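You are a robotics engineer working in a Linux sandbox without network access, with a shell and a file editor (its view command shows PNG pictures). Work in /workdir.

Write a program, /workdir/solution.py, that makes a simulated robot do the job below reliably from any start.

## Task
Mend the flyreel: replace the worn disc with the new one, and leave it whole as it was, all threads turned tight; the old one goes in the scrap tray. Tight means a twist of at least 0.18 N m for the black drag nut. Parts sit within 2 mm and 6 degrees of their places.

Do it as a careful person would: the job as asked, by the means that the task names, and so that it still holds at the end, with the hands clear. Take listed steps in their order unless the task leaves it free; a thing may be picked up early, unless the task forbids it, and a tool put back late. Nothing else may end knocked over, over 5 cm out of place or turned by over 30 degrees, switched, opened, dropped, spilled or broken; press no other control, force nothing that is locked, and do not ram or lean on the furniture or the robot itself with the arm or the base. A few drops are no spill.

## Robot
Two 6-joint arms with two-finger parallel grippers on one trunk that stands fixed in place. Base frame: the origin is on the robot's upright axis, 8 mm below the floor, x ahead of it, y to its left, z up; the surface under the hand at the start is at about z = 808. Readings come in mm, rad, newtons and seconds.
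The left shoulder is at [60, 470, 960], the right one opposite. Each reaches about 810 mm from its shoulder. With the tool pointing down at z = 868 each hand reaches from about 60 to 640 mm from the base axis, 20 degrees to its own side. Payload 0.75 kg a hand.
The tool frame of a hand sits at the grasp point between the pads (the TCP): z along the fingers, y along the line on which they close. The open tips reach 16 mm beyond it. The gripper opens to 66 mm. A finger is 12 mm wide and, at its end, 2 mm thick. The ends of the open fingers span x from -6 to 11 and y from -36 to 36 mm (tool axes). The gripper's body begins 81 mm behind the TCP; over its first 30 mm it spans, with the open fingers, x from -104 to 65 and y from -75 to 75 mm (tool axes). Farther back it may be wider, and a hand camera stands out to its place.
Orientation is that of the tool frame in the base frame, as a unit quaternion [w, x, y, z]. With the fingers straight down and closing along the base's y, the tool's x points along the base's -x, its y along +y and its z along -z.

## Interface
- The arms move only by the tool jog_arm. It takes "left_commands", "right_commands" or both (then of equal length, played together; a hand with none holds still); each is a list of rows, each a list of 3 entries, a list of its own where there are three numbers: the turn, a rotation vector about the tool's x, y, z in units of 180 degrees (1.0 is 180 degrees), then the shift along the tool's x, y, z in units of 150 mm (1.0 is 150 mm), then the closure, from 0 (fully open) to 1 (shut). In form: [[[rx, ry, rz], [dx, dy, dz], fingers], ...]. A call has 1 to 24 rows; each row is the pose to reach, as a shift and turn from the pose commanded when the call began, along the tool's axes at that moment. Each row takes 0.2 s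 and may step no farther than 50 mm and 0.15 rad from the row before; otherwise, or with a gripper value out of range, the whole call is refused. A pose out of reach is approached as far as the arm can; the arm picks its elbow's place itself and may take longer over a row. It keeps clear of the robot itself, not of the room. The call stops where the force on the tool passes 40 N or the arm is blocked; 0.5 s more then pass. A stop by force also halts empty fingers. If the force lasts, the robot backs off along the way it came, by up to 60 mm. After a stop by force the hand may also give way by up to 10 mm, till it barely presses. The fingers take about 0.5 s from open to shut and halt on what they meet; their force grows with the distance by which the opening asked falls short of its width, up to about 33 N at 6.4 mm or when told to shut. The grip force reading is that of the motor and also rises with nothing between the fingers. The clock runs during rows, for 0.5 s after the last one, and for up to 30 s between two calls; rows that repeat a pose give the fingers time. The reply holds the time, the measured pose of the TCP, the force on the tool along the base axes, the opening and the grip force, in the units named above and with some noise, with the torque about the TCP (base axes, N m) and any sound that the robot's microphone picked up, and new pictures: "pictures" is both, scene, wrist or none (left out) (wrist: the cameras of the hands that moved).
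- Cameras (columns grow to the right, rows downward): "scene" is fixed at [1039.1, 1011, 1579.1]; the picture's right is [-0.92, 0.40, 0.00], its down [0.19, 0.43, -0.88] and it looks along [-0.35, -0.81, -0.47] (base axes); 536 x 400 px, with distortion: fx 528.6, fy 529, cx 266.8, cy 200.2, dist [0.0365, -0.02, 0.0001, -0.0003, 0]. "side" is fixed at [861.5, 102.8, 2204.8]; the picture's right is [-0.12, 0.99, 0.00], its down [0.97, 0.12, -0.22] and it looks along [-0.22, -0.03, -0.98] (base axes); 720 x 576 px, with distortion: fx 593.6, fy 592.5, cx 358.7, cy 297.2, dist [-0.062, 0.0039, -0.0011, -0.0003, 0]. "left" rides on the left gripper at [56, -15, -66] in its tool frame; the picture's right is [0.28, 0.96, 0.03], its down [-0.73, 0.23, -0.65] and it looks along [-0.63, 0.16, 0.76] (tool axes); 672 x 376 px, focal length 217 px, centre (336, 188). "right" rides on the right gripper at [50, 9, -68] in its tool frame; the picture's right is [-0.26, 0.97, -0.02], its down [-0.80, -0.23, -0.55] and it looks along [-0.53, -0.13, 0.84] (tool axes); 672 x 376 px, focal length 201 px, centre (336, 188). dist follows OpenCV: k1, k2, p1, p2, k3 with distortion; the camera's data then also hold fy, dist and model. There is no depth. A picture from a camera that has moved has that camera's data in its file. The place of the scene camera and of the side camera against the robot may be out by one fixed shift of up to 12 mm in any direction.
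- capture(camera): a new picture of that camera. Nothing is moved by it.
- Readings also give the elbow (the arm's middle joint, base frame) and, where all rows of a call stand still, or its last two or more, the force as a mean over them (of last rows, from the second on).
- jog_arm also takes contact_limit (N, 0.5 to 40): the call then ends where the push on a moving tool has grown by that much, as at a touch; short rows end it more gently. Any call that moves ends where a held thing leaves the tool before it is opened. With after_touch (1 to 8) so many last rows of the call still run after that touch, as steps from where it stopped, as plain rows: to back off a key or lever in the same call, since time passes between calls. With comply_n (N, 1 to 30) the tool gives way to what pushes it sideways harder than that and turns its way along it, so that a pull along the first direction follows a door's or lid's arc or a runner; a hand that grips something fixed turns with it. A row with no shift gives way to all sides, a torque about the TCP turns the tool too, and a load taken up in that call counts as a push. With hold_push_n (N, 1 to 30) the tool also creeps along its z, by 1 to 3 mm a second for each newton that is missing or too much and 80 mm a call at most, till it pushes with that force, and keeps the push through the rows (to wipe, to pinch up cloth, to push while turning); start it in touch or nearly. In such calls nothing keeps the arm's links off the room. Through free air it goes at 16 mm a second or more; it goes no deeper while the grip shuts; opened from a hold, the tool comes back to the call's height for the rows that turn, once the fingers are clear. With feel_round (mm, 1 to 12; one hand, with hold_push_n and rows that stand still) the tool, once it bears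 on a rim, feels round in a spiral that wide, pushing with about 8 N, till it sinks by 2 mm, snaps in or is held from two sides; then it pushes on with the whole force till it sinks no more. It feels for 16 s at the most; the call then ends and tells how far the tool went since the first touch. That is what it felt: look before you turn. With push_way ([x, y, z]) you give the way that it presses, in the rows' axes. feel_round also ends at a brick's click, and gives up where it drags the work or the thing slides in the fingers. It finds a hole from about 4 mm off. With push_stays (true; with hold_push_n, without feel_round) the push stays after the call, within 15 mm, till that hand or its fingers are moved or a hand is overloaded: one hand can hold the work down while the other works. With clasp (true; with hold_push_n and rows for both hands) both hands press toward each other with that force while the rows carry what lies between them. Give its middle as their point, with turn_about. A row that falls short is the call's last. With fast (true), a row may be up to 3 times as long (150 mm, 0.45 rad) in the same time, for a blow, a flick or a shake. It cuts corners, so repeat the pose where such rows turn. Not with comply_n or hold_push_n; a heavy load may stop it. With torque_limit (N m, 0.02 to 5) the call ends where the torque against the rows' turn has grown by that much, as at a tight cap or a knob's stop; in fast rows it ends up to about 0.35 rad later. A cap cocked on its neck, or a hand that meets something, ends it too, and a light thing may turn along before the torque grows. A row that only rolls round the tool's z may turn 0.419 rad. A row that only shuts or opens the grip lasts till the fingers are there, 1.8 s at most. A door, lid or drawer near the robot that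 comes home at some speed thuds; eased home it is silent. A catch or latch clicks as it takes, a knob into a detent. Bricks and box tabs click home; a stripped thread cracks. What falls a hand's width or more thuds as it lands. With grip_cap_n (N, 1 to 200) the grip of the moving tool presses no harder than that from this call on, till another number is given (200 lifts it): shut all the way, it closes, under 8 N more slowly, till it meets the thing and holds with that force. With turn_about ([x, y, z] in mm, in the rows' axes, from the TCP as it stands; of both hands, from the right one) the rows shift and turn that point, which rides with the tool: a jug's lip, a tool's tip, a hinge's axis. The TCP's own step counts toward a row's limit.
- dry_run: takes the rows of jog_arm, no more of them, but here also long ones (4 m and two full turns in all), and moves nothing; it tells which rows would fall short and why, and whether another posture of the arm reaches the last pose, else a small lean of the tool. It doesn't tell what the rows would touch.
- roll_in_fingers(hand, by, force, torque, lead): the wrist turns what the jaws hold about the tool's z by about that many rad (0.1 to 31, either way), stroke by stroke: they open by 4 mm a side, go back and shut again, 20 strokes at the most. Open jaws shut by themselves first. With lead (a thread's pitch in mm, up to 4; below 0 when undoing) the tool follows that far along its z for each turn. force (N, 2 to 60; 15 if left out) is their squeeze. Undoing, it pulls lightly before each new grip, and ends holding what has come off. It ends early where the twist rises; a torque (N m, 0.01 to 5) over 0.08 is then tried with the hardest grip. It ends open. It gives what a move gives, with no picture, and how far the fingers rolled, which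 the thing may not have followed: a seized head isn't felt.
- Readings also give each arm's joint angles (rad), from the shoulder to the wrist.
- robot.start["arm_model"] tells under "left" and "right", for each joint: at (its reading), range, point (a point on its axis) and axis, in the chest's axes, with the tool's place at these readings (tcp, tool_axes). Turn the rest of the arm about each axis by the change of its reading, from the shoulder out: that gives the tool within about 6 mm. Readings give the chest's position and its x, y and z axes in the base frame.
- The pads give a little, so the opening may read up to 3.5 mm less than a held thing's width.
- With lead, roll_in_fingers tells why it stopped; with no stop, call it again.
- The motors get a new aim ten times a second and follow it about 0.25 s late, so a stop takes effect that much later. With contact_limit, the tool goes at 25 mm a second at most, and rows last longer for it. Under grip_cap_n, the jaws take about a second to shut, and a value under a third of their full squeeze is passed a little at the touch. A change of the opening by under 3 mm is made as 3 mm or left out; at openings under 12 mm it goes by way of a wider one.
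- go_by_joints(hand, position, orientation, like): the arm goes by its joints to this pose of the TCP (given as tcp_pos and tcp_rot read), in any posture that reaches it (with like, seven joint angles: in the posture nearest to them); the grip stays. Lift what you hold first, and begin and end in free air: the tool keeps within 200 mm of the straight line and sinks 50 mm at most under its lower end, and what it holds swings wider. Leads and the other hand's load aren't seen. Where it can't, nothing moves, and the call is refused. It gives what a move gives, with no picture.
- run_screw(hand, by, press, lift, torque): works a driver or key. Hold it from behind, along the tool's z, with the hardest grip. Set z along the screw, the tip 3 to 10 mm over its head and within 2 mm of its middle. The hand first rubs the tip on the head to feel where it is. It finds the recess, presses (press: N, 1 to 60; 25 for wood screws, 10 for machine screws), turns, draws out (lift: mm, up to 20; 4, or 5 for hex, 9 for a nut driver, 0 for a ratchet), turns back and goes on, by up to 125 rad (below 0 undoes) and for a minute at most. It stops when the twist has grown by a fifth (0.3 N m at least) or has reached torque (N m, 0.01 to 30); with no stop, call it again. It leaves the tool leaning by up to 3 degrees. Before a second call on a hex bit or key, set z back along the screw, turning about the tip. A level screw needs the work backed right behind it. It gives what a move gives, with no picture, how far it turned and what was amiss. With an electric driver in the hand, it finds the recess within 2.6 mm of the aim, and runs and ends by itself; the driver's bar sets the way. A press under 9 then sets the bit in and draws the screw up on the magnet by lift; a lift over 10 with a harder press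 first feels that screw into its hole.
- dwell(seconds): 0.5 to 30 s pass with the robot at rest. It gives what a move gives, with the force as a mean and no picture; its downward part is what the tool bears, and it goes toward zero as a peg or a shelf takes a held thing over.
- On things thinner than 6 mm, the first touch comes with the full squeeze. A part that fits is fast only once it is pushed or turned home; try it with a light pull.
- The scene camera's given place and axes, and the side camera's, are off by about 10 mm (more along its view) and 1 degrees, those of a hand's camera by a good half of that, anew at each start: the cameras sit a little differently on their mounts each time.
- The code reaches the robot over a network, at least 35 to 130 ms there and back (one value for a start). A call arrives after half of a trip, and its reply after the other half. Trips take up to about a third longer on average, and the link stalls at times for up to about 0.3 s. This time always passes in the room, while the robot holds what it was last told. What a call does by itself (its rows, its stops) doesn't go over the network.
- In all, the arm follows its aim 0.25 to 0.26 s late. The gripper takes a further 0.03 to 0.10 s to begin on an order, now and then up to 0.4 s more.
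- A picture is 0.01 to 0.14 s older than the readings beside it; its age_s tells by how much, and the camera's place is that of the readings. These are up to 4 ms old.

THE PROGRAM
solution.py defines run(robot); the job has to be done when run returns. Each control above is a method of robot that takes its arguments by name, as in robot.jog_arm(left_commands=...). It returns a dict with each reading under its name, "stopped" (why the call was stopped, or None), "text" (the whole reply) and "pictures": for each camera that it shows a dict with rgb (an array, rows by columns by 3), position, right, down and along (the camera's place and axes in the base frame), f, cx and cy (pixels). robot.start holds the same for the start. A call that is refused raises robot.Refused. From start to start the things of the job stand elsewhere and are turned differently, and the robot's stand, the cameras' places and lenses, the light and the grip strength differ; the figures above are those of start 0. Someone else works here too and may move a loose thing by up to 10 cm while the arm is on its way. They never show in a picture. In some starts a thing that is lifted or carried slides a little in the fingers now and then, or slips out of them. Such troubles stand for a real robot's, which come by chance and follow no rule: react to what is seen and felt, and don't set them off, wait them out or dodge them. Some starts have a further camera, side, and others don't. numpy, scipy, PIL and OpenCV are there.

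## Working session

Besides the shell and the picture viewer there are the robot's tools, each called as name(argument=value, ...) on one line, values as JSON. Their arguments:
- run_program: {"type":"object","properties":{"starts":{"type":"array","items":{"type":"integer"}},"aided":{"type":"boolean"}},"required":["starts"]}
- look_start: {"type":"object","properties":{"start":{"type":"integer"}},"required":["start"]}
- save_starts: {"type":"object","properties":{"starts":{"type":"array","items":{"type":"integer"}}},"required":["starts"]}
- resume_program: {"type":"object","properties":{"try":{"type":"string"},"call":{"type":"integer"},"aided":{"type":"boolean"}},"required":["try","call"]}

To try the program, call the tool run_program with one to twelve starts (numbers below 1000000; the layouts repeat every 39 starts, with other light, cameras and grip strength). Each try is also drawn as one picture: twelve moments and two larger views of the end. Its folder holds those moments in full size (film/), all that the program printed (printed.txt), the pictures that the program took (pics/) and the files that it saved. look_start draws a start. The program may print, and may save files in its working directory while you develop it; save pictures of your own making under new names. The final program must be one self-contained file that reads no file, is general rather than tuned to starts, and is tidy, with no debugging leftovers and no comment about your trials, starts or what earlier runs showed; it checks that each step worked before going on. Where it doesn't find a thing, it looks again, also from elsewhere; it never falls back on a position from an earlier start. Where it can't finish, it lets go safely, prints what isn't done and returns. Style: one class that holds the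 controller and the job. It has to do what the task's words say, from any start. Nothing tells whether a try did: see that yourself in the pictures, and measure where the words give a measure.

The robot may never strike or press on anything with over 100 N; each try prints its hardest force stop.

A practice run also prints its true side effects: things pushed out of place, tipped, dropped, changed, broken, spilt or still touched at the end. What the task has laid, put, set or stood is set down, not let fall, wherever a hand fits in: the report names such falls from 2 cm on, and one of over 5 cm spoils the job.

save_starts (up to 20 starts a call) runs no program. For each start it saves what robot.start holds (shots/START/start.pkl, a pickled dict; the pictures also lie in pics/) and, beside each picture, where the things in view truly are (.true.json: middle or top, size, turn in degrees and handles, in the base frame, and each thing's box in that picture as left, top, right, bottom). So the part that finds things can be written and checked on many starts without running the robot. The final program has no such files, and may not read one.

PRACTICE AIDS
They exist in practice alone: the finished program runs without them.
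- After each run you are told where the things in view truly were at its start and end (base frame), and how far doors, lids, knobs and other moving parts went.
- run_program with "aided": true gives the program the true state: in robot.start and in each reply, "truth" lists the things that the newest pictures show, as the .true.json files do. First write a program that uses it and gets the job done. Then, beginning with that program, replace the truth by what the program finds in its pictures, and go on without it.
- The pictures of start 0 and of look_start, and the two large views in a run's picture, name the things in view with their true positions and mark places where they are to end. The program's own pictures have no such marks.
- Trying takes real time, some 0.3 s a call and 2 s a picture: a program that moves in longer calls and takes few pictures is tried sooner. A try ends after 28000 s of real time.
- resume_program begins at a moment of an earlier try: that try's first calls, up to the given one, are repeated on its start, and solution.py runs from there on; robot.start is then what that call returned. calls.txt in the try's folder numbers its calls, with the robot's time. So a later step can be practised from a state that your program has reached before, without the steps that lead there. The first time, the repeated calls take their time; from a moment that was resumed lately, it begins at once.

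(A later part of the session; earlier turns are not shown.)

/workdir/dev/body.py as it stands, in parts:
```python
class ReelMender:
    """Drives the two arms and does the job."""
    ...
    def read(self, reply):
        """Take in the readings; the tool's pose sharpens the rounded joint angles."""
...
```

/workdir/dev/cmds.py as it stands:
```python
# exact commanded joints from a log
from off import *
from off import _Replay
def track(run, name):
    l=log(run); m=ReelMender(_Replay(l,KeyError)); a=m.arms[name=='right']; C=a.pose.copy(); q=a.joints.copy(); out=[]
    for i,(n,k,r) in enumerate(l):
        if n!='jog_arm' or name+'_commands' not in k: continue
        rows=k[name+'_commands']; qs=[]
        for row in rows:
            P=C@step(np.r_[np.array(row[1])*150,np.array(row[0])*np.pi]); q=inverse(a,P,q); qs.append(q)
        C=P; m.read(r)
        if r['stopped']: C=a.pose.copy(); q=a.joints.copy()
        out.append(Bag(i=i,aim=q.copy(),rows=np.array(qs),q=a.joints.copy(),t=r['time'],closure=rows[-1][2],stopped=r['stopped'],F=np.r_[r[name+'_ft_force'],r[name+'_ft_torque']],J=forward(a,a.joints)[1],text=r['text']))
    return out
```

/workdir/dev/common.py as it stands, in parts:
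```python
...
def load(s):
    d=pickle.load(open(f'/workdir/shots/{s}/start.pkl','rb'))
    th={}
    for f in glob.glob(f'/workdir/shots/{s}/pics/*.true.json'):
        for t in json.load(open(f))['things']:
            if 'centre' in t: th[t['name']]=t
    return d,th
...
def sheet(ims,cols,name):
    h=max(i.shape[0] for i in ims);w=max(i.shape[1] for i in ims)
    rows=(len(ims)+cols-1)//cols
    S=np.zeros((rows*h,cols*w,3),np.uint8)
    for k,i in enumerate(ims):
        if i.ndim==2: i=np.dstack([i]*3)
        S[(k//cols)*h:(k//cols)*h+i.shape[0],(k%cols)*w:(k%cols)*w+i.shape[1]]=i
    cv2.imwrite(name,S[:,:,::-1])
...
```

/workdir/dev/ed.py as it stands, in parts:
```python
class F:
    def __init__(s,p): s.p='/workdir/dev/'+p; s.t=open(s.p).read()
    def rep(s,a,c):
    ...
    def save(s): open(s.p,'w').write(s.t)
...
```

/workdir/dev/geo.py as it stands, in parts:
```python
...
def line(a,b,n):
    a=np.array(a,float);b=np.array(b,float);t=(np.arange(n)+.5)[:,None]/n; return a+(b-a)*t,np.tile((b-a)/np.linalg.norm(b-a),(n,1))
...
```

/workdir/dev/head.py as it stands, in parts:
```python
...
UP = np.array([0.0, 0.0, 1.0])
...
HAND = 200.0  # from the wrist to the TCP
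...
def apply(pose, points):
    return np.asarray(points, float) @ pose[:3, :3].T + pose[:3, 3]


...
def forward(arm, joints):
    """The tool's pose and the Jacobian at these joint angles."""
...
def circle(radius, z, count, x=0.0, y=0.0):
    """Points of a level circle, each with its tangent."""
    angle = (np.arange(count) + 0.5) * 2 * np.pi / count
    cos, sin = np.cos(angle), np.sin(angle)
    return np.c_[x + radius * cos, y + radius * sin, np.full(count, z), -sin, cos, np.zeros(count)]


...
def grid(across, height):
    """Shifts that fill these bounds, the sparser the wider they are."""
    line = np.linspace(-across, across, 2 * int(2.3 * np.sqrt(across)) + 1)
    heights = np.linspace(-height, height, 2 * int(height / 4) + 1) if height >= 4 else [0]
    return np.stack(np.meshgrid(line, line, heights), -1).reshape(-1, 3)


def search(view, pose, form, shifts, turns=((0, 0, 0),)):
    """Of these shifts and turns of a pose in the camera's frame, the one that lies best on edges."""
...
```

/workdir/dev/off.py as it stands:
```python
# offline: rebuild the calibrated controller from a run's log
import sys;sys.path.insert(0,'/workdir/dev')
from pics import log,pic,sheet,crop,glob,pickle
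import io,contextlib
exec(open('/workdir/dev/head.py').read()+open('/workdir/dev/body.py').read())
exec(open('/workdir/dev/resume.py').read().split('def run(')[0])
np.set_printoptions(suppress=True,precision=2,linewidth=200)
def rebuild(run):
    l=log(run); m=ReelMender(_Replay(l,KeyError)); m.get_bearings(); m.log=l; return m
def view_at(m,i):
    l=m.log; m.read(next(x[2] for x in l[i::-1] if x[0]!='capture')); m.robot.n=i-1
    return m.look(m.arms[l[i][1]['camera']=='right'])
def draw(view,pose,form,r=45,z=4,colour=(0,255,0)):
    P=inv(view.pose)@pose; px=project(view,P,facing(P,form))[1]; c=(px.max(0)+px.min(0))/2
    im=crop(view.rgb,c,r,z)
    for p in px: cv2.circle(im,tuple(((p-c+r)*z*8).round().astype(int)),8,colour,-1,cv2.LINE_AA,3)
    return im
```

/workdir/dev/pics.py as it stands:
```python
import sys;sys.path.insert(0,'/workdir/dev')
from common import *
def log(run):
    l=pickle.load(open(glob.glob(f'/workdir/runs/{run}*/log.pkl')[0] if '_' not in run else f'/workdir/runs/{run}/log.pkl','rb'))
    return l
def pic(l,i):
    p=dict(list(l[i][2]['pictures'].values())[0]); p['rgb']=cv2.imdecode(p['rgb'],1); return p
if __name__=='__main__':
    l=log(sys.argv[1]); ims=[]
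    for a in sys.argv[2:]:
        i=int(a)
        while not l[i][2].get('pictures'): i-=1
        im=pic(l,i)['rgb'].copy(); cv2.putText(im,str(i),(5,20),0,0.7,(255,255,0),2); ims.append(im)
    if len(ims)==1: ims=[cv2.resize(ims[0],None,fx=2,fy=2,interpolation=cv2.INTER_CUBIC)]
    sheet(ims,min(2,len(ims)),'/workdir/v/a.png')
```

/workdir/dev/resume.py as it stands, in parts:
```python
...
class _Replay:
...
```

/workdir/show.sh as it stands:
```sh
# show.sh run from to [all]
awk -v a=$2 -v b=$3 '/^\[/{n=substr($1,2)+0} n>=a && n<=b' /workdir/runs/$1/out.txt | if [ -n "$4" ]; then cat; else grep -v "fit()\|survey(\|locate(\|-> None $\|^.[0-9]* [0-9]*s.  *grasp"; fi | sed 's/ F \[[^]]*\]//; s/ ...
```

run_program(starts=[9], aided=true)

```text
start 9: the program ran to its end; ended at 38 s after 34 calls; force stops 0; side effects: none; picture: runs/031_start9/film.png
truly, at the start (base frame, mm): new disc middle [426.0, -134.0, 801.0], turned -173.0 degrees; gold fly spool middle [377.0, 38.0, 832.0], turned 3.0 degrees; black drag nut middle [377.0, 38.0, 859.0], turned 177.0 degrees; scrap tray top [384.0, 206.0, 796.0], turned -86.0 degrees; fly reel frame middle [385.0, 38.0, 828.0], turned -177.0 degrees; scrap tray middle [384.0, 206.0, 804.0], turned -86.0 degrees; sponge middle [556.0, -93.0, 809.0]; reel clicker button middle [648.0, 4.0, 1012.0], slid to -0.0 (shut 0.0, open 12.0); marker pen middle [473.0, -318.0, 801.0], turned -78.0 degrees; pliers middle [560.0, 114.0, 800.0], turned -78.0 degrees; wing reel clamp middle [741.0, -76.0, 892.0], turned to 0.0 degrees (shut 0.0, open 90.0); reel spool middle [745.0, 9.0, 969.0], turned to 0.0 degrees (shut 0.0, open 360.0); big game fishing reel middle [762.0, 10.0, 968.0], turned -87.0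 degrees; star reel clamp middle [732.0, 99.0, 900.0], turned to 0.0 degrees (shut 0.0, open 90.0); driver battery middle [662.0, -314.0, 823.0], turned -92.0 degrees; black clamp disc middle [793.0, 202.0, 1004.0], turned -87.0 degrees
truly, at the end (base frame, mm): new disc middle [426.0, -134.0, 801.0], turned -173.0 degrees; gold fly spool middle [377.0, 38.0, 832.0], turned 3.0 degrees; black drag nut middle [377.0, 38.0, 859.0], turned 177.0 degrees; scrap tray top [384.0, 206.0, 796.0], turned -86.0 degrees; fly reel frame middle [385.0, 38.0, 828.0], turned -177.0 degrees; sponge middle [556.0, -93.0, 809.0]; pliers middle [560.0, 114.0, 800.0], turned -78.0 degrees; scrap tray middle [384.0, 206.0, 804.0], turned -86.0 degrees; reel clicker button middle [648.0, 4.0, 1012.0], slid to -0.0 (shut 0.0, open 12.0); wing reel clamp middle [741.0, -76.0, 892.0], turned to 0.0 degrees (shut 0.0, open 90.0); star reel clamp middle [732.0, 99.0, 900.0], turned to 0.0 degrees (shut 0.0, open 90.0); reel spool middle [745.0, 9.0, 969.0], turned to 0.0 degrees (shut 0.0, open 360.0); marker pen middle [473.0, -318.0, 801.0], turned -78.0 degrees; big game fishing reel middle [762.0, 10.0, 968.0], turned -87.0 degrees; driver battery middle [662.0, -314.0, 823.0], turned -92.0 degrees; brass hose clip middle [792.0, 138.0, 808.0], turned -31.0 degrees
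truly, parts that move: reel clicker button slides from 0 (shut) to 12 (open) mm: -0 at the start, -0 to -0 on the way, -0 at the end; wing reel clamp turns from 0 (shut) to 90 (open) degrees: 0 at the start, 0 to 0 on the way, 0 at the end; reel spool turns from 0 (shut) to 360 (open) degrees: 0 at the start, 0 to 0 on the way, 0 at the end; star reel clamp turns from 0 (shut) to 90 (open) degrees: 0 at the start, 0 to 0 on the way, 0 at the end
```

```bash
cd /workdir; grep -v "^left\|^chest" runs/031*/out.txt | cut -c1-200
```

```text
at 5.2 [426.  -10.4 897.6] [1052  384 1706] [1.8 2.9]
dwell 6.3 [426.2 -10.2 897.4] [1056  375 1709] [0.7 1.7]
dwell 7.4 [426.2 -10.2 897.4] [1056  375 1709] [0.5 1.6]
dwell 8.5 [426.2 -10.2 897.4] [1056  375 1709] [0.8 1.8]
dwell 9.6 [426.2 -10.2 897.4] [1056  375 1709] [0.8 1.9]
dwell 10.7 [426.2 -10.2 897.4] [1056  375 1709] [0.2 1.4]
dwell 11.8 [426.2 -10.2 897.4] [1056  375 1709] [0.  1.2]
dwell 12.9 [426.2 -10.2 897.4] [1056  375 1709] [0.6 1.7]
dwell 14.0 [426.2 -10.2 897.4] [1056  375 1709] [0.2 1.4]
zero 14.8 [426.2 -10.2 897.4] [1056  375 1709] [0.6 1.7]
zero 15.7 [426.2 -10.2 897.4] [1056  375 1709] [0.2 1.5]
zero 16.5 [426.2 -10.2 897.4] [1056  375 1709] [0.3 1.5]
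zero 17.3 [426.2 -10.2 897.4] [1056  375 1709] [0.6 1.8]
zero 18.1 [426.2 -10.2 897.4] [1056  375 1709] [0.5 1.6]
zero 18.9 [426.2 -10.2 897.4] [1056  375 1709] [0.7 1.7]
zero 19.7 [426.2 -10.2 897.3] [1057  375 1709] [0.7 1.6]
zero 20.5 [426.2 -10.2 897.3] [1057  375 1709] [0.9 1.9]
zero6 22.4 [426.2 -10.2 897.3] [1057  375 1709] [1.1 2. ]
zero6 24.2 [426.2 -10.2 897.3] [1057  375 1709] [0.3 1.4]
zero6 26.0 [426.2 -10.1 897.3] [1057  375 1709] [0.3 1.4]
zero6 27.8 [426.2 -10.1 897.3] [1057  375 1709] [0.5 1.7]
roll 28.6 [426.2 -10.1 897.3] [1056  377 1708] [-0.3  0.6]
roll 29.4 [426.9  -9.2 897. ] [1082  326 1733] [0.8 1.7]
roll 30.2 [426.9  -9.3 897. ] [1081  328 1733] [0.  0.7]
roll 31.0 [426.9  -9.3 897.3] [1082  325 1735] [0.9 1.9]
roll 31.9 [427.   -9.2 897.3] [1082  326 1734] [0.1 1. ]
roll 32.7 [426.8  -9.3 897.3] [1080  328 1733] [-0.2  0.6]
roll 33.5 [427.2  -9.5 897.3] [1081  326 1734] [-0.3  0.7]
roll 34.3 [427.4  -9.5 898. ] [1083  321 1737] [0.7 1.7]
rollT 35.1 [427.3  -9.5 898. ] [1082  323 1736] [-0.2  0.9]
rollT 35.9 [426.1 -11.  892.2] [1073  360 1719] [-1.3 -1.7]
rollT 36.7 [426.5 -10.5 895.6] [1081  333 1735] [1.3 1.9]
rollT 37.6 [426.8 -10.2 893.8] [1076  350 1721] [-1.6 -1.4]
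time: 37.6
right_tcp_pos: [426.8, -10.3, 893.8]
right_tcp_rot: [0.002, 0.866, -0.5, 0.001]
right_ft_force: [4.2, 5.1, 2.5]
right_ft_torque: [-0.31, 0.15, -0.03]
right_width: 66.0
right_grasp_force: 0.2
right_joint angles: [0.899, 1.075, 0.0, 0.349, -0.002, 1.721, -1.197]
right_elbow: [242.1, -241.1, 1050.0]
right joints allow a turn about the tool's z of: [4.189, -1.745]
```

```bash
cd /workdir; cat > /tmp/a.py <<'E'
import sys; sys.path.insert(0,'/workdir/dev')
from cmds import *
from cmds import _Replay
import matplotlib; matplotlib.use('Agg'); import matplotlib.pyplot as P
run='030_start7';name='left'
o=track(run,name); m=ReelMender(_Replay(log(run),KeyError)); a=m.arms[name=='right']
E=np.array([x.aim-x.q for x in o])*1e3; Q=np.array([x.q for x in o]); I=np.array([x.i for x in o])
T=[]
for x in o:
    pose=forward(a,x.q)[0]; r=-HAND*pose[:3,2]
    T.append(x.J.T@np.r_[x.F[:3]*1e-3,np.cross(r,x.F[:3])*1e-3])
T=np.array(T)
f,ax=P.subplots(2,2,figsize=(13,8))
for k,j in enumerate((1,2)):
    ax[0,k].scatter(E[:,j],T[:,j],c=Q[:,2],s=9); ax[0,k].grid(); ax[1,k].plot(I,E[:,j],'.-',lw=.4); ax[1,k].plot(I,Q[:,2]*20,'k',lw=.5); ax[1,k].grid()
P.tight_layout(); P.savefig('/workdir/v/a.png',dpi=90)
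E
python /tmp/a.py
```

```text
Traceback (most recent call last):
  File "/tmp/a.py", line 4, in <module>
    import matplotlib; matplotlib.use('Agg'); import matplotlib.pyplot as P
    ^^^^^^^^^^^^^^^^^
ModuleNotFoundError: No module named 'matplotlib'
```

View /workdir/v/a.png

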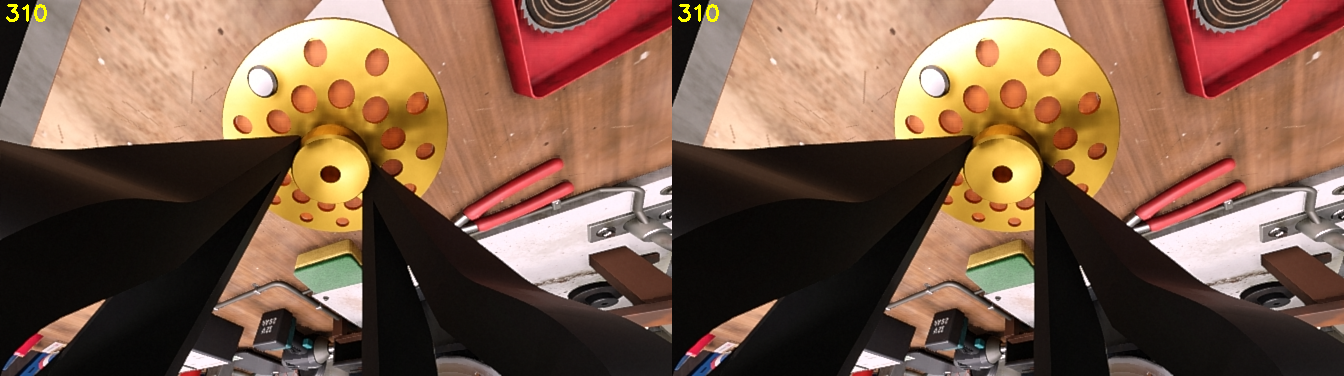

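```bash
cd /workdir; cat >> dev/cmds.py <<'E'
def plot(x,y,c=None,W=600,H=330,title=''):
    im=np.full((H,W,3),255,np.uint8); x=np.array(x,float); y=np.array(y,float)
    x0,x1=np.percentile(x,[.5,99.5]); y0,y1=np.percentile(y,[.5,99.5])
    X=lambda v:int(40+(v-x0)/(x1-x0)*(W-50)); Y=lambda v:int(H-20-(v-y0)/(y1-y0)*(H-30))
    def ticks(a,b):
        s=10**np.floor(np.log10((b-a)/2)); s*=2 if (b-a)/s>10 else 1; return np.arange(np.ceil(a/s),b/s)*s
    for t in ticks(x0,x1): cv2.line(im,(X(t),0),(X(t),H-20),(220,220,220)); cv2.putText(im,'%g'%t,(X(t)-10,H-5),0,.4,(0,0,0))
    for t in ticks(y0,y1): cv2.line(im,(40,Y(t)),(W,Y(t)),(220,220,220)); cv2.putText(im,'%g'%t,(2,Y(t)+4),0,.4,(0,0,0))
    c=np.zeros(len(x)) if c is None else np.clip(c,0,1)
    for u,v,w in zip(x,y,c): cv2.circle(im,(X(u),Y(v)),2,(int(255*(1-w)),0,int(255*w)),-1)
    cv2.putText(im,title,(50,15),0,.5,(0,120,0)); return im
E
sed -i '/matplotlib/d; /^f,ax/,$d' /tmp/a.py; cat >> /tmp/a.py <<'E'
c=(Q[:,2]-.5)/1.2
sheet([plot(E[:,j],T[:,j],c,title='tau vs e J%d'%(j+1)) for j in (1,2)]+[plot(I,E[:,j],c,title='e vs call') for j in (1,2)],2,'/workdir/v/a.png')
E
python /tmp/a.py
```

```text
(no output)
```

View /workdir/v/a.png

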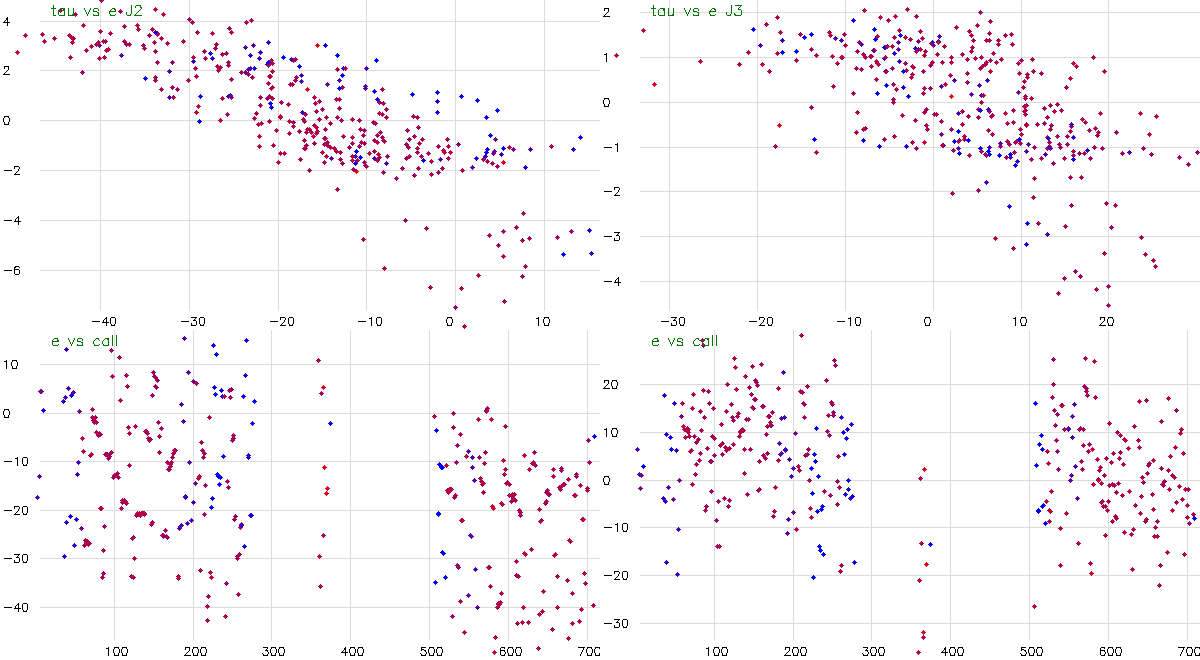

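```bash
cd /workdir; cat > /tmp/a.py <<'E'
import sys; sys.path.insert(0,'/workdir/dev')
from cmds import *
from cmds import _Replay
ims=[]
for run,name in (('030_start14','right'),('030_start7','left')):
    o=track(run,name); m=ReelMender(_Replay(log(run),KeyError)); a=m.arms[name=='right']
    R=[];I=[];W=[];D=[];Z=[];Tn=[];pr=None
    for x in o:
        pose=forward(a,x.q)[0]; r=-HAND*pose[:3,2]
        T=x.J.T@np.r_[x.F[:3]*1e-3,np.cross(r,x.F[:3])*1e-3]
        q=x.q.copy(); q[1:3]-=T[1:3]/160
        wr=lambda q: apply(forward(a,q)[0],[0,0,-HAND])-a.shoulder
        q[4]=x.aim[4]-(q-x.aim)[1:3].sum()
        if x.q[2]<1.0 and x.i<500:
            R.append(norm(wr(q))-norm(wr(x.aim))); Z.append((wr(q)-wr(x.aim))[2]); I.append(x.i); W.append(x.q[5]); D.append(norm(wr(x.aim))-pr); Tn.append(x.t)
        pr=norm(wr(x.aim))
    R=np.array(R);I=np.array(I);k=(I<200)&(I>55)
    print(np.std(R),[np.corrcoef(R[n:],R[:-n])[0,1].round(2) for n in (1,2,3,5)])
    ims+=[plot(I[k],R[k],np.abs(D)[k]>0.02,400,title='radial vs call'),plot(np.clip(D,-4,4),R,None,400,title='vs radial step'),plot(I,Z,None,400,title='z')]
sheet(ims,3,'/workdir/v/a.png')
E
python /tmp/a.py
```

```text
0.8297507696319043 [np.float64(0.51), np.float64(0.29), np.float64(0.31), np.float64(0.29)]
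1.0418337090278764 [np.float64(0.6), np.float64(0.35), np.float64(0.27), np.float64(0.22)]
```

View /workdir/v/a.png

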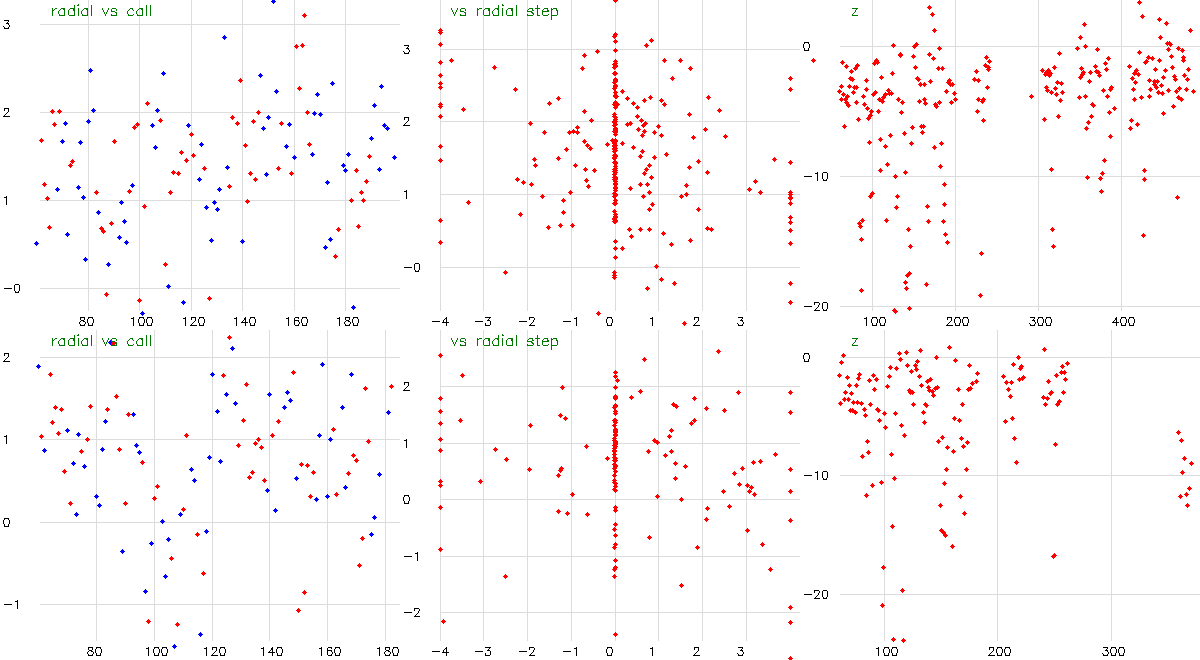

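```bash
cd /workdir; grep -o "frame [^;]*" runs/030_start14/out.txt | uniq | head -5; for s in 14 13 4; do grep -B9 "comes_off" runs/030_start$s/out.txt | grep -B4 "comes_off" | grep "sight_reel\|comes_off" | sed 's/ -> None//; s/ w .*//; s/  */ /g' | tr '\n' ' ' | sed 's/\(False\|True\) at [^]]*]/&\n/g; s/sight_reel(.)//g'; echo; done; for s in 2 4 5 6 8 10 11 12 13; do grep -o "frame [^;]*" runs/030_start$s/out.txt | sed -n '1p;$p' | tr '\n' ' '; done
```

```text
frame 430,-6,843 y-107 t0
frame 429,-6,843 y-108 t0
frame 429,-4,843 y-107 t0
frame 431,-5,843 y-109 t0
frame 429,-7,843 y-110 t0
[132]  [-0.2 0.8 6.8] tcp 889.5 tilt 0.8 [133] comes_off(882.91) -> False at [423.8 -10.7 883.1]
 [151]  [-1.1 -2.9 5.7] tcp 893.8 tilt 0.7 [152] comes_off(888.78) -> False at [425.4 -11.6 890.6]
 [171]  [1. 1.2 6.2] tcp 896.6 tilt 0.7 [174] comes_off(893.00) -> False at [427. -7.9 890.5]
 [192]  [ 1. -0.3 0.9] tcp 896.2 tilt 0.3 [197]  [ 1.5 -0.2 0.9] tcp 904.0 tilt 0.2 [197] comes_off(892.16) -> True at [426.1 -8.8 904. ]
 
[111]  [-0.6 0.1 3.7] tcp 884.6 tilt 0.3 [112] comes_off(880.00) -> False at [462.6 -88.2 881.3]
 [130]  [-0.4 -0.2 4.3] tcp 886.2 tilt 0.6 [131] comes_off(881.05) -> False at [463.2 -88.9 881.8]
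 [150]  [0.3 0.1 4.9] tcp 888.1 tilt 0.2 [151] comes_off(882.51) -> False at [462.7 -87.7 882.9]
 [170]  [-1.6 -0.3 -0. ] tcp 884.5 tilt 0.2 [174]  [-1.8 -0.1 -0.2] tcp 893.7 tilt 0.3 [174] comes_off(882.59) -> True at [461.9 -88.7 893.7]
 
[102]  [-1.3 -0.4 2.5] tcp 889.4 tilt 0.2 [103] comes_off(886.52) -> False at [390. -8. 887.3]
 [120]  [ 0.4 -0.5 4.4] tcp 894.7 tilt 0.8 [122] comes_off(889.37) -> False at [391.1 -6.2 891.2]
 [141]  [1.1 0.5 3. ] tcp 893.8 tilt 0.6 [142] comes_off(890.48) -> False at [389.1 -9.7 891. ]
 [161]  [1. 0.5 3.8] tcp 891.2 tilt 0.7 [162] comes_off(886.55) -> False at [389.3 -9.1 887.2]
 [184]  [0. 2. 0.3] tcp 893.0 tilt 0.6 [186]  [ 0.1 1.4 -0.1] tcp 899.7 tilt 0.7 [186] comes_off(888.28) -> True at [390.2 -7.7 899.7]
 
frame 484,91,831 y-177 t0 frame 485,92,831 y-179 t0 frame 396,-10,840 y179 t0 frame 395,-10,840 y178 t0 frame 411,-48,827 y-176 t0 frame 410,-46,827 y-178 t0 frame 408,-94,830 y179 t0 frame 408,-92,830 y176 t0 frame 455,-123,827 y174 t0 frame 455,-121,827 y173 t0 frame 426,51,843 y-176 t0 frame 426,52,843 y-178 t0 frame 438,-18,832 y-175 t0 frame 426,-23,832 y57 t0 frame 441,-45,835 y174 t0 frame 441,-44,835 y-178 t0 frame 472,-91,835 y175 t0 frame 473,-88,835 y172 t0 
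```

View /workdir/runs/030_start14/film.png

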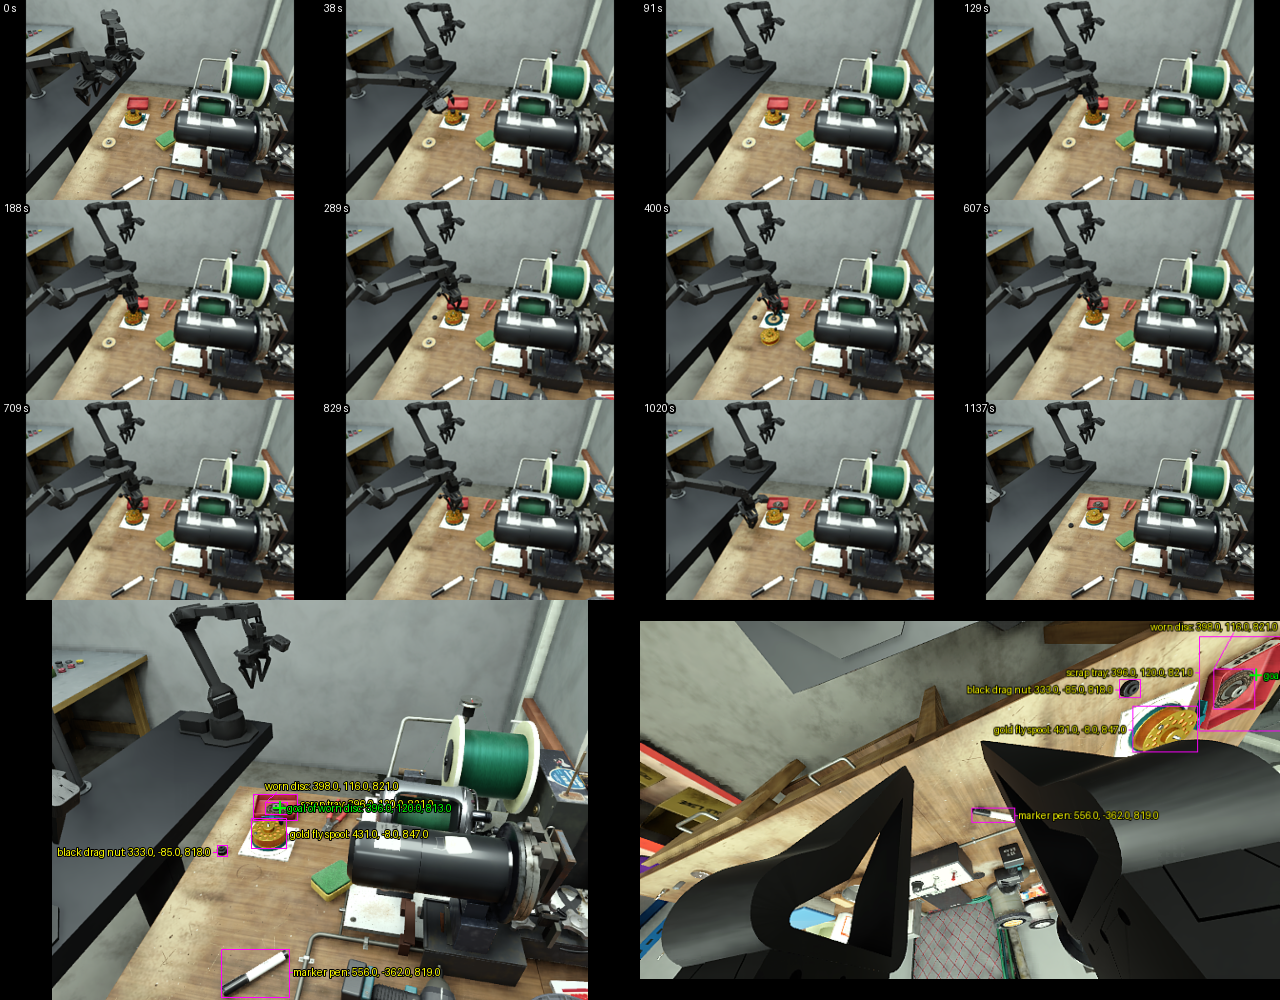

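```bash
cd /workdir; grep -A3 "s\] carry(new disc\|s\] carry(spool, reel" runs/030_start14/out.txt | grep sight; cat > /tmp/a.py <<'E'
import sys,re; sys.path.insert(0,'/workdir/dev')
from off import *
ims=[]
for run in ('030_start14','030_start11'):
    l=log(run); T=open('/workdir/runs/%s/out.txt'%run).read()
    i=int(re.search(r'carry\(new disc, reel\)\n.*?\[(\d+)\] +sight_reel',T,re.S)[1])
    ims.append(cv2.resize(pic(l,i)['rgb'][60:376,150:500],None,fx=2,fy=2,interpolation=cv2.INTER_CUBIC))
sheet(ims,2,'/workdir/v/a.png')
E
python /tmp/a.py; sh show.sh 030_start11 400 480 | grep -v gauge_nut
```

```text
[292]  sight_reel(.) -> None [0.4 0.6 0.2] tcp 905.8 tilt 0.2
[330]  sight_reel(.) -> None [ 1.6 -0.2  0.4] tcp 921.9 tilt 0.3
[403] sight_reel(.) -> None [-1.3 6.5 2. ] tcp 871.9 tilt 2.5
[407] grip_nut(2.85) -> 50.19 at [431.4 -14.3 874.6] w 26.5 lean [0.2 0.3]
[408] pull_tight() -> 0.00 
[412] sight_reel(.) -> None [-1. 0.3 -0.8] tcp 882.4 tilt 0.1
[417] grip_nut(2.85) -> 49.94 at [432.9 -15.9 874.8] w 26.0 lean [0.4 0.3]
[418] pull_tight() -> 0.00 
[422] sight_reel(.) -> None [ 0.1 0.4 -0.8] tcp 870.7 tilt 0.3
[427] grip_nut(2.85) -> 48.97 at [432.6 -15.4 871.7] w 26.2 lean [0.3 0.3]
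0.03 0.07 0.04 0.04 -0.01 0.01 0.05 0.03 0.02 0.03 0.03 0.07 0.07 [441] pull_tight() -> 0.07 
[445] sight_reel(.) -> None [-0.4 0.9 -0.7] tcp 870.2 tilt 0.2
[448] grip_nut(2.85) -> 48.10 at [432.7 -15. 870.8] w 26.2 lean [0.3 0.3]
0.07 0.01 0.02 0.05 0.03 0.05 0.04 0.04 0.03 0.05 0.07 0.20 0.24 0.32 [462] pull_tight() -> 0.28 
[469] sight_reel(.) -> None [-0.1 1.3 -0.5] tcp 904.7 tilt 0.2
The drag nut is tight: 0.28 N m.
 TRUE new 430,-17,815 y-41 t0; spool 430,-17,835 y-123 t0; nut 430,-17,861 y18 t0; worn 366,124,809 y-172 t0; frame 426,-23,832 y57 t0; tray 368,126,808 y-58 t0
The reel is mended.
[470 541s] empty_hand()
 TRUE new 430,-17,815 y-41 t0; spool 430,-17,835 y-123 t0; nut 430,-17,861 y18 t0; worn 366,124,809 y-172 t0; frame 426,-23,832 y57 t0; tray 368,126,808 y-58 t0
real 650.355307340622 cpu 15.348805247
```

View /workdir/v/a.png

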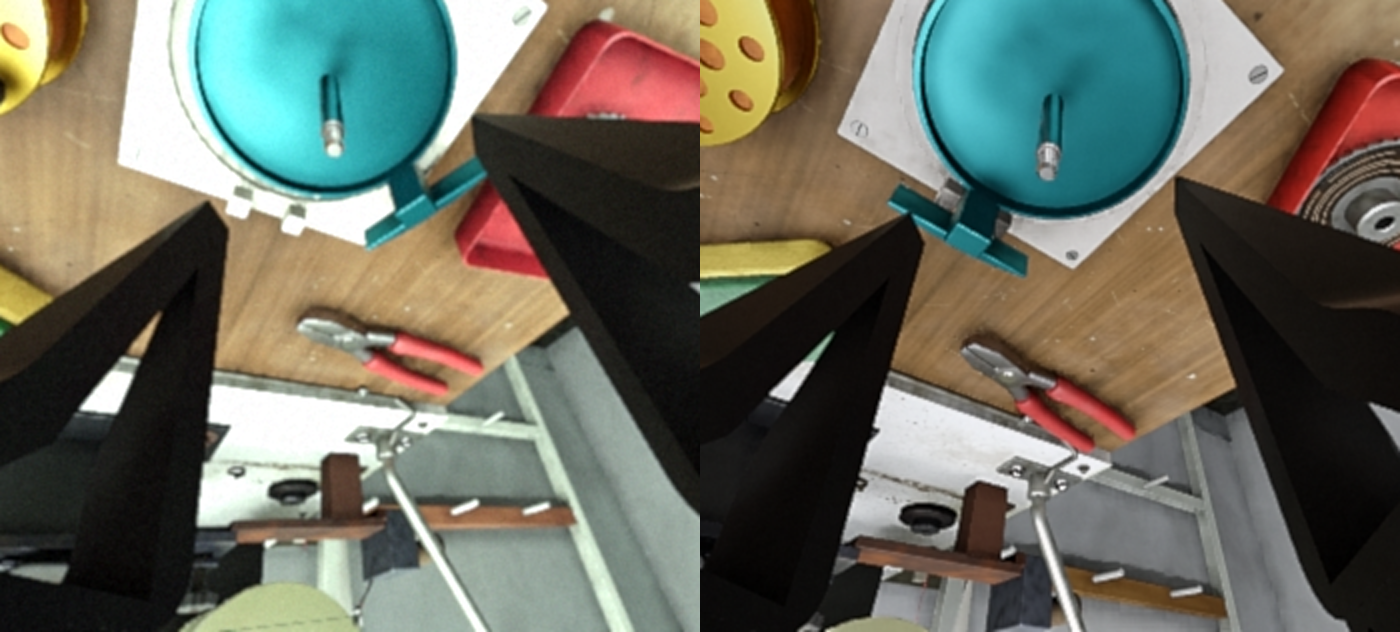

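```bash
cd /workdir; cat > /tmp/a.py <<'E'
import sys; sys.path.insert(0,'/workdir/dev')
from cmds import *
from cmds import _Replay
ims=[]
for run,name in (('030_start14','right'),('030_start7','left'),('030_start11','right'),('030_start2','left'),('030_start5','right'),('030_start6','right')):
    o=track(run,name); m=ReelMender(_Replay(log(run),KeyError)); a=m.arms[name=='right']
    Z=[];F=[];C=[]
    wr=lambda q: apply(forward(a,q)[0],[0,0,-HAND])-a.shoulder
    for x in o:
        if x.stopped: break
        w=wr(x.q); u=UP-w*w[2]/(w@w); u/=norm(u)
        if x.i>55: Z.append((w-wr(x.aim))@u); F.append(x.F[:3]@u); C.append(x.closure==1)
    ims.append(plot(Z,F,C,420,300,title=run))
sheet(ims,3,'/workdir/v/a.png')
E
python /tmp/a.py; grep -h "calibrate(left" runs/030_start{14,7,11,2,5,6}/out.txt | sed 's/.*spool [^]]*]//'
```

```text
 [-0.5 -0.3  0.4  0.5  0.7 -2.8] [16.8  5.8] [-0.  -0.1 -0.2  1.1  0.3 -2.7] [17.9 11.1]
 [-0.4  0.   0.1  0.2  2.1  1.3] [17.7 12.2] [-0.4  0.   0.2  1.3  1.   3.6] [17.3  9.7]
 [ 2.4  0.3  0.1 -6.5 -2.4 -0.5] [15.3  6.6] [-0.6  0.1 -0.1  1.8 -0.8  3.6] [13.9  7.1]
 [ 1.4  0.5 -0.3 -2.9  0.1 -0.3] [12.9  2.7] [ 0.5  0.3 -0.4 -2.2  2.  -2. ] [21.7 12.1]
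 [-0.5 -0.2  0.2 -0.2  0.1 -0.4] [21.3 13. ] [-0.  -0.1 -0.1  1.3 -1.7 -3.8] [13.3  9.4]
 [ 0.3  0.  -0.1 -1.9  3.2 -3.1] [16.9  7.1] [ 0.4 -0.1  0.   0.1  1.3 -3.3] [14.5  9.9]
```

View /workdir/v/a.png

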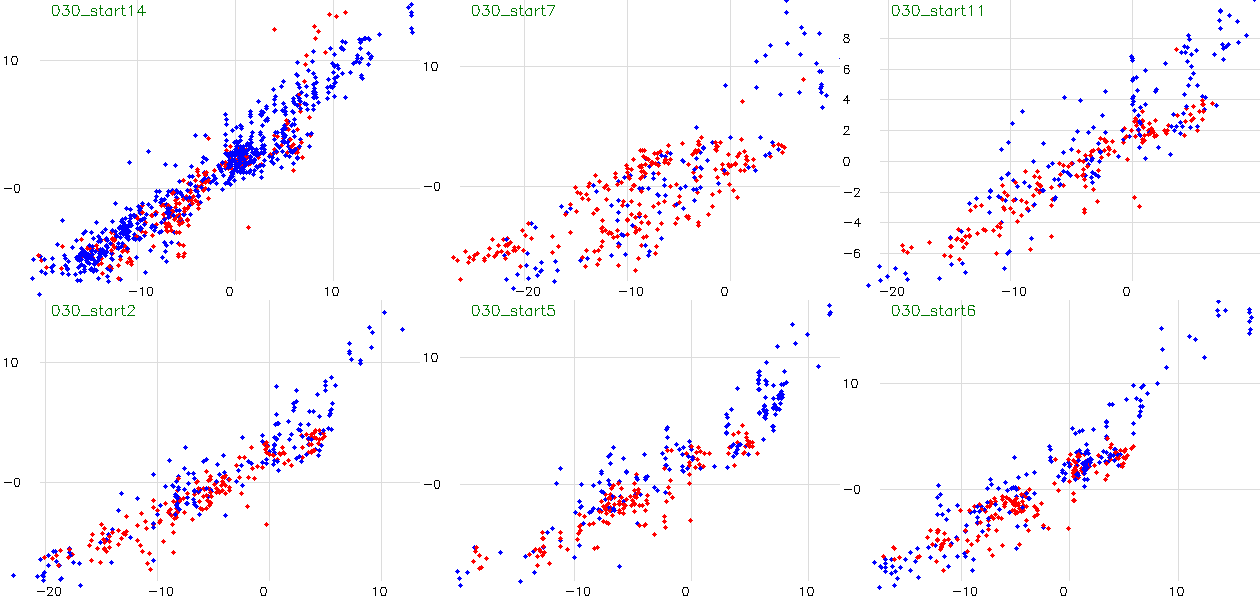

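```bash
cd /workdir; cat > /tmp/a.py <<'E'
import sys; sys.path.insert(0,'/workdir/dev')
from cmds import *
from cmds import _Replay
D=[]
for s in (2,4,5,6,7,8,9,10,11,12,13,14):
  for name in ('left','right'):
    run='030_start%d'%s; o=track(run,name); m=ReelMender(_Replay(log(run),KeyError)); a=m.arms[name=='right']
    for p,x in zip(o,o[1:]):
        if x.closure==1 or x.stopped: continue
        D.append(np.r_[s+(name=='right')*.5,x.q-p.q,x.aim-x.q,x.J[2,1],x.J[2,2],x.q[2],len(x.rows),x.i,(forward(a,x.aim)[0]-forward(a,x.q)[0])[2,3]])
np.save('/tmp/D.npy',D)
E
python /tmp/a.py; cat > /tmp/b.py <<'E'
import numpy as np
np.set_printoptions(suppress=True,precision=1,linewidth=200)
D=np.load('/tmp/D.npy'); s=D[:,0];dq=D[:,1:7]*1e3;e=D[:,7:13]*1e3;L2=-D[:,13];q3=D[:,15];z=D[:,18]
for lo,hi in ((150,350),(350,480),(480,550),(550,700)):
    k=(L2>lo)&(L2<hi); print('lever',lo,hi,end=' ')
    for j in (1,2):
        for sg in (1,-1):
            kk=k&(dq[:,j]*sg>8); print('J%d%+d %5.1f±%.1f'%(j+1,sg,np.median(e[kk,j]),e[kk,j].std()),end='  ')
    for sg in (1,-1):
        kk=k&(dq[:,1]*sg>3)&(dq[:,2]*sg>3); print('z%+d %.1f±%.1f n%d'%(sg,np.median(z[kk]),z[kk].std(),kk.sum()),end=' ')
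    print()
for j in (0,3,4,5): print(j+1,[ '%.1f±%.1f'%(np.median(e[(dq[:,j]*sg>6)&(q3>1),j]),e[(dq[:,j]*sg>6)&(q3>1),j].std()) for sg in (1,-1)])
# per arm, noise removed by J5
E2=e[:,1]-e[:,4]; E3=e[:,2]+2*e[:,4]
print(np.array([[np.median(E[(s==v)&(L2>480)&(dq[:,j]*sg>8)]) for v in np.unique(s)] for j,E in ((1,e[:,1]),(2,e[:,2])) for sg in (1,-1)]).round().astype(int))
E
python /tmp/b.py
```

```text
lever 150 350 J2+1   7.3±2.9  J2-1   1.6±5.0  J3+1  -2.8±8.8  J3-1   nan±nan  z+1 -4.6±0.6 n6 z-1 nan±nan n0 
lever 350 480 J2+1   6.4±4.6  J2-1 -19.1±7.5  J3+1   8.6±7.3  J3-1  -6.9±5.5  z+1 -4.8±1.8 n88 z-1 10.3±2.7 n53 
lever 480 550 J2+1   5.1±4.5  J2-1 -23.6±5.7  J3+1   9.6±6.0  J3-1  -5.3±7.0  z+1 -4.9±1.9 n112 z-1 15.9±1.8 n42 
lever 550 700 J2+1   1.5±8.1  J2-1 -30.1±9.9  J3+1  12.7±12.0  J3-1   4.7±16.5  z+1 -4.6±4.0 n66 z-1 17.8±5.2 n65 
1 ['1.8±2.4', '-1.7±5.7']
4 ['1.0±7.3', '-0.7±5.2']
5 ['2.4±6.3', '-6.0±5.0']
6 ['1.9±5.5', '-4.3±5.3']
[[  1   4   7   5  13   3   7   6  -5   9   1   3   4   9   5   6   4   3   3   5   5   0   9  -3]
 [-31 -32 -23 -27 -25 -26 -24 -26 -35 -18 -28 -25 -24 -22 -27 -25 -25 -30 -28 -26 -28 -30 -23 -29]
 [ 15  11  15  10   8  13   7   6  10  -2   8  10   9   7  15   5  12  20  16  10  10  11   8  18]
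 [  2  -1  -6   5 -11  -2  -4 -10  -3 -11   2  -5  -3  -2   3   0  -3  16  -3   4   1   7  -7  22]]
numpy/_core/fromnumeric.py:3860: RuntimeWarning: Mean of empty slice.
  return _methods._mean(a, axis=axis, dtype=dtype,
numpy/_core/_methods.py:144: RuntimeWarning: invalid value encountered in scalar divide
  ret = ret.dtype.type(ret / rcount)
numpy/_core/_methods.py:222: RuntimeWarning: Degrees of freedom <= 0 for slice
  ret = _var(a, axis=axis, dtype=dtype, out=out, ddof=ddof,
numpy/_core/_methods.py:180: RuntimeWarning: invalid value encountered in divide
  arrmean = um.true_divide(arrmean, div, out=arrmean,
numpy/_core/_methods.py:214: RuntimeWarning: invalid value encountered in scalar divide
  ret = ret.dtype.type(ret / rcount)
```

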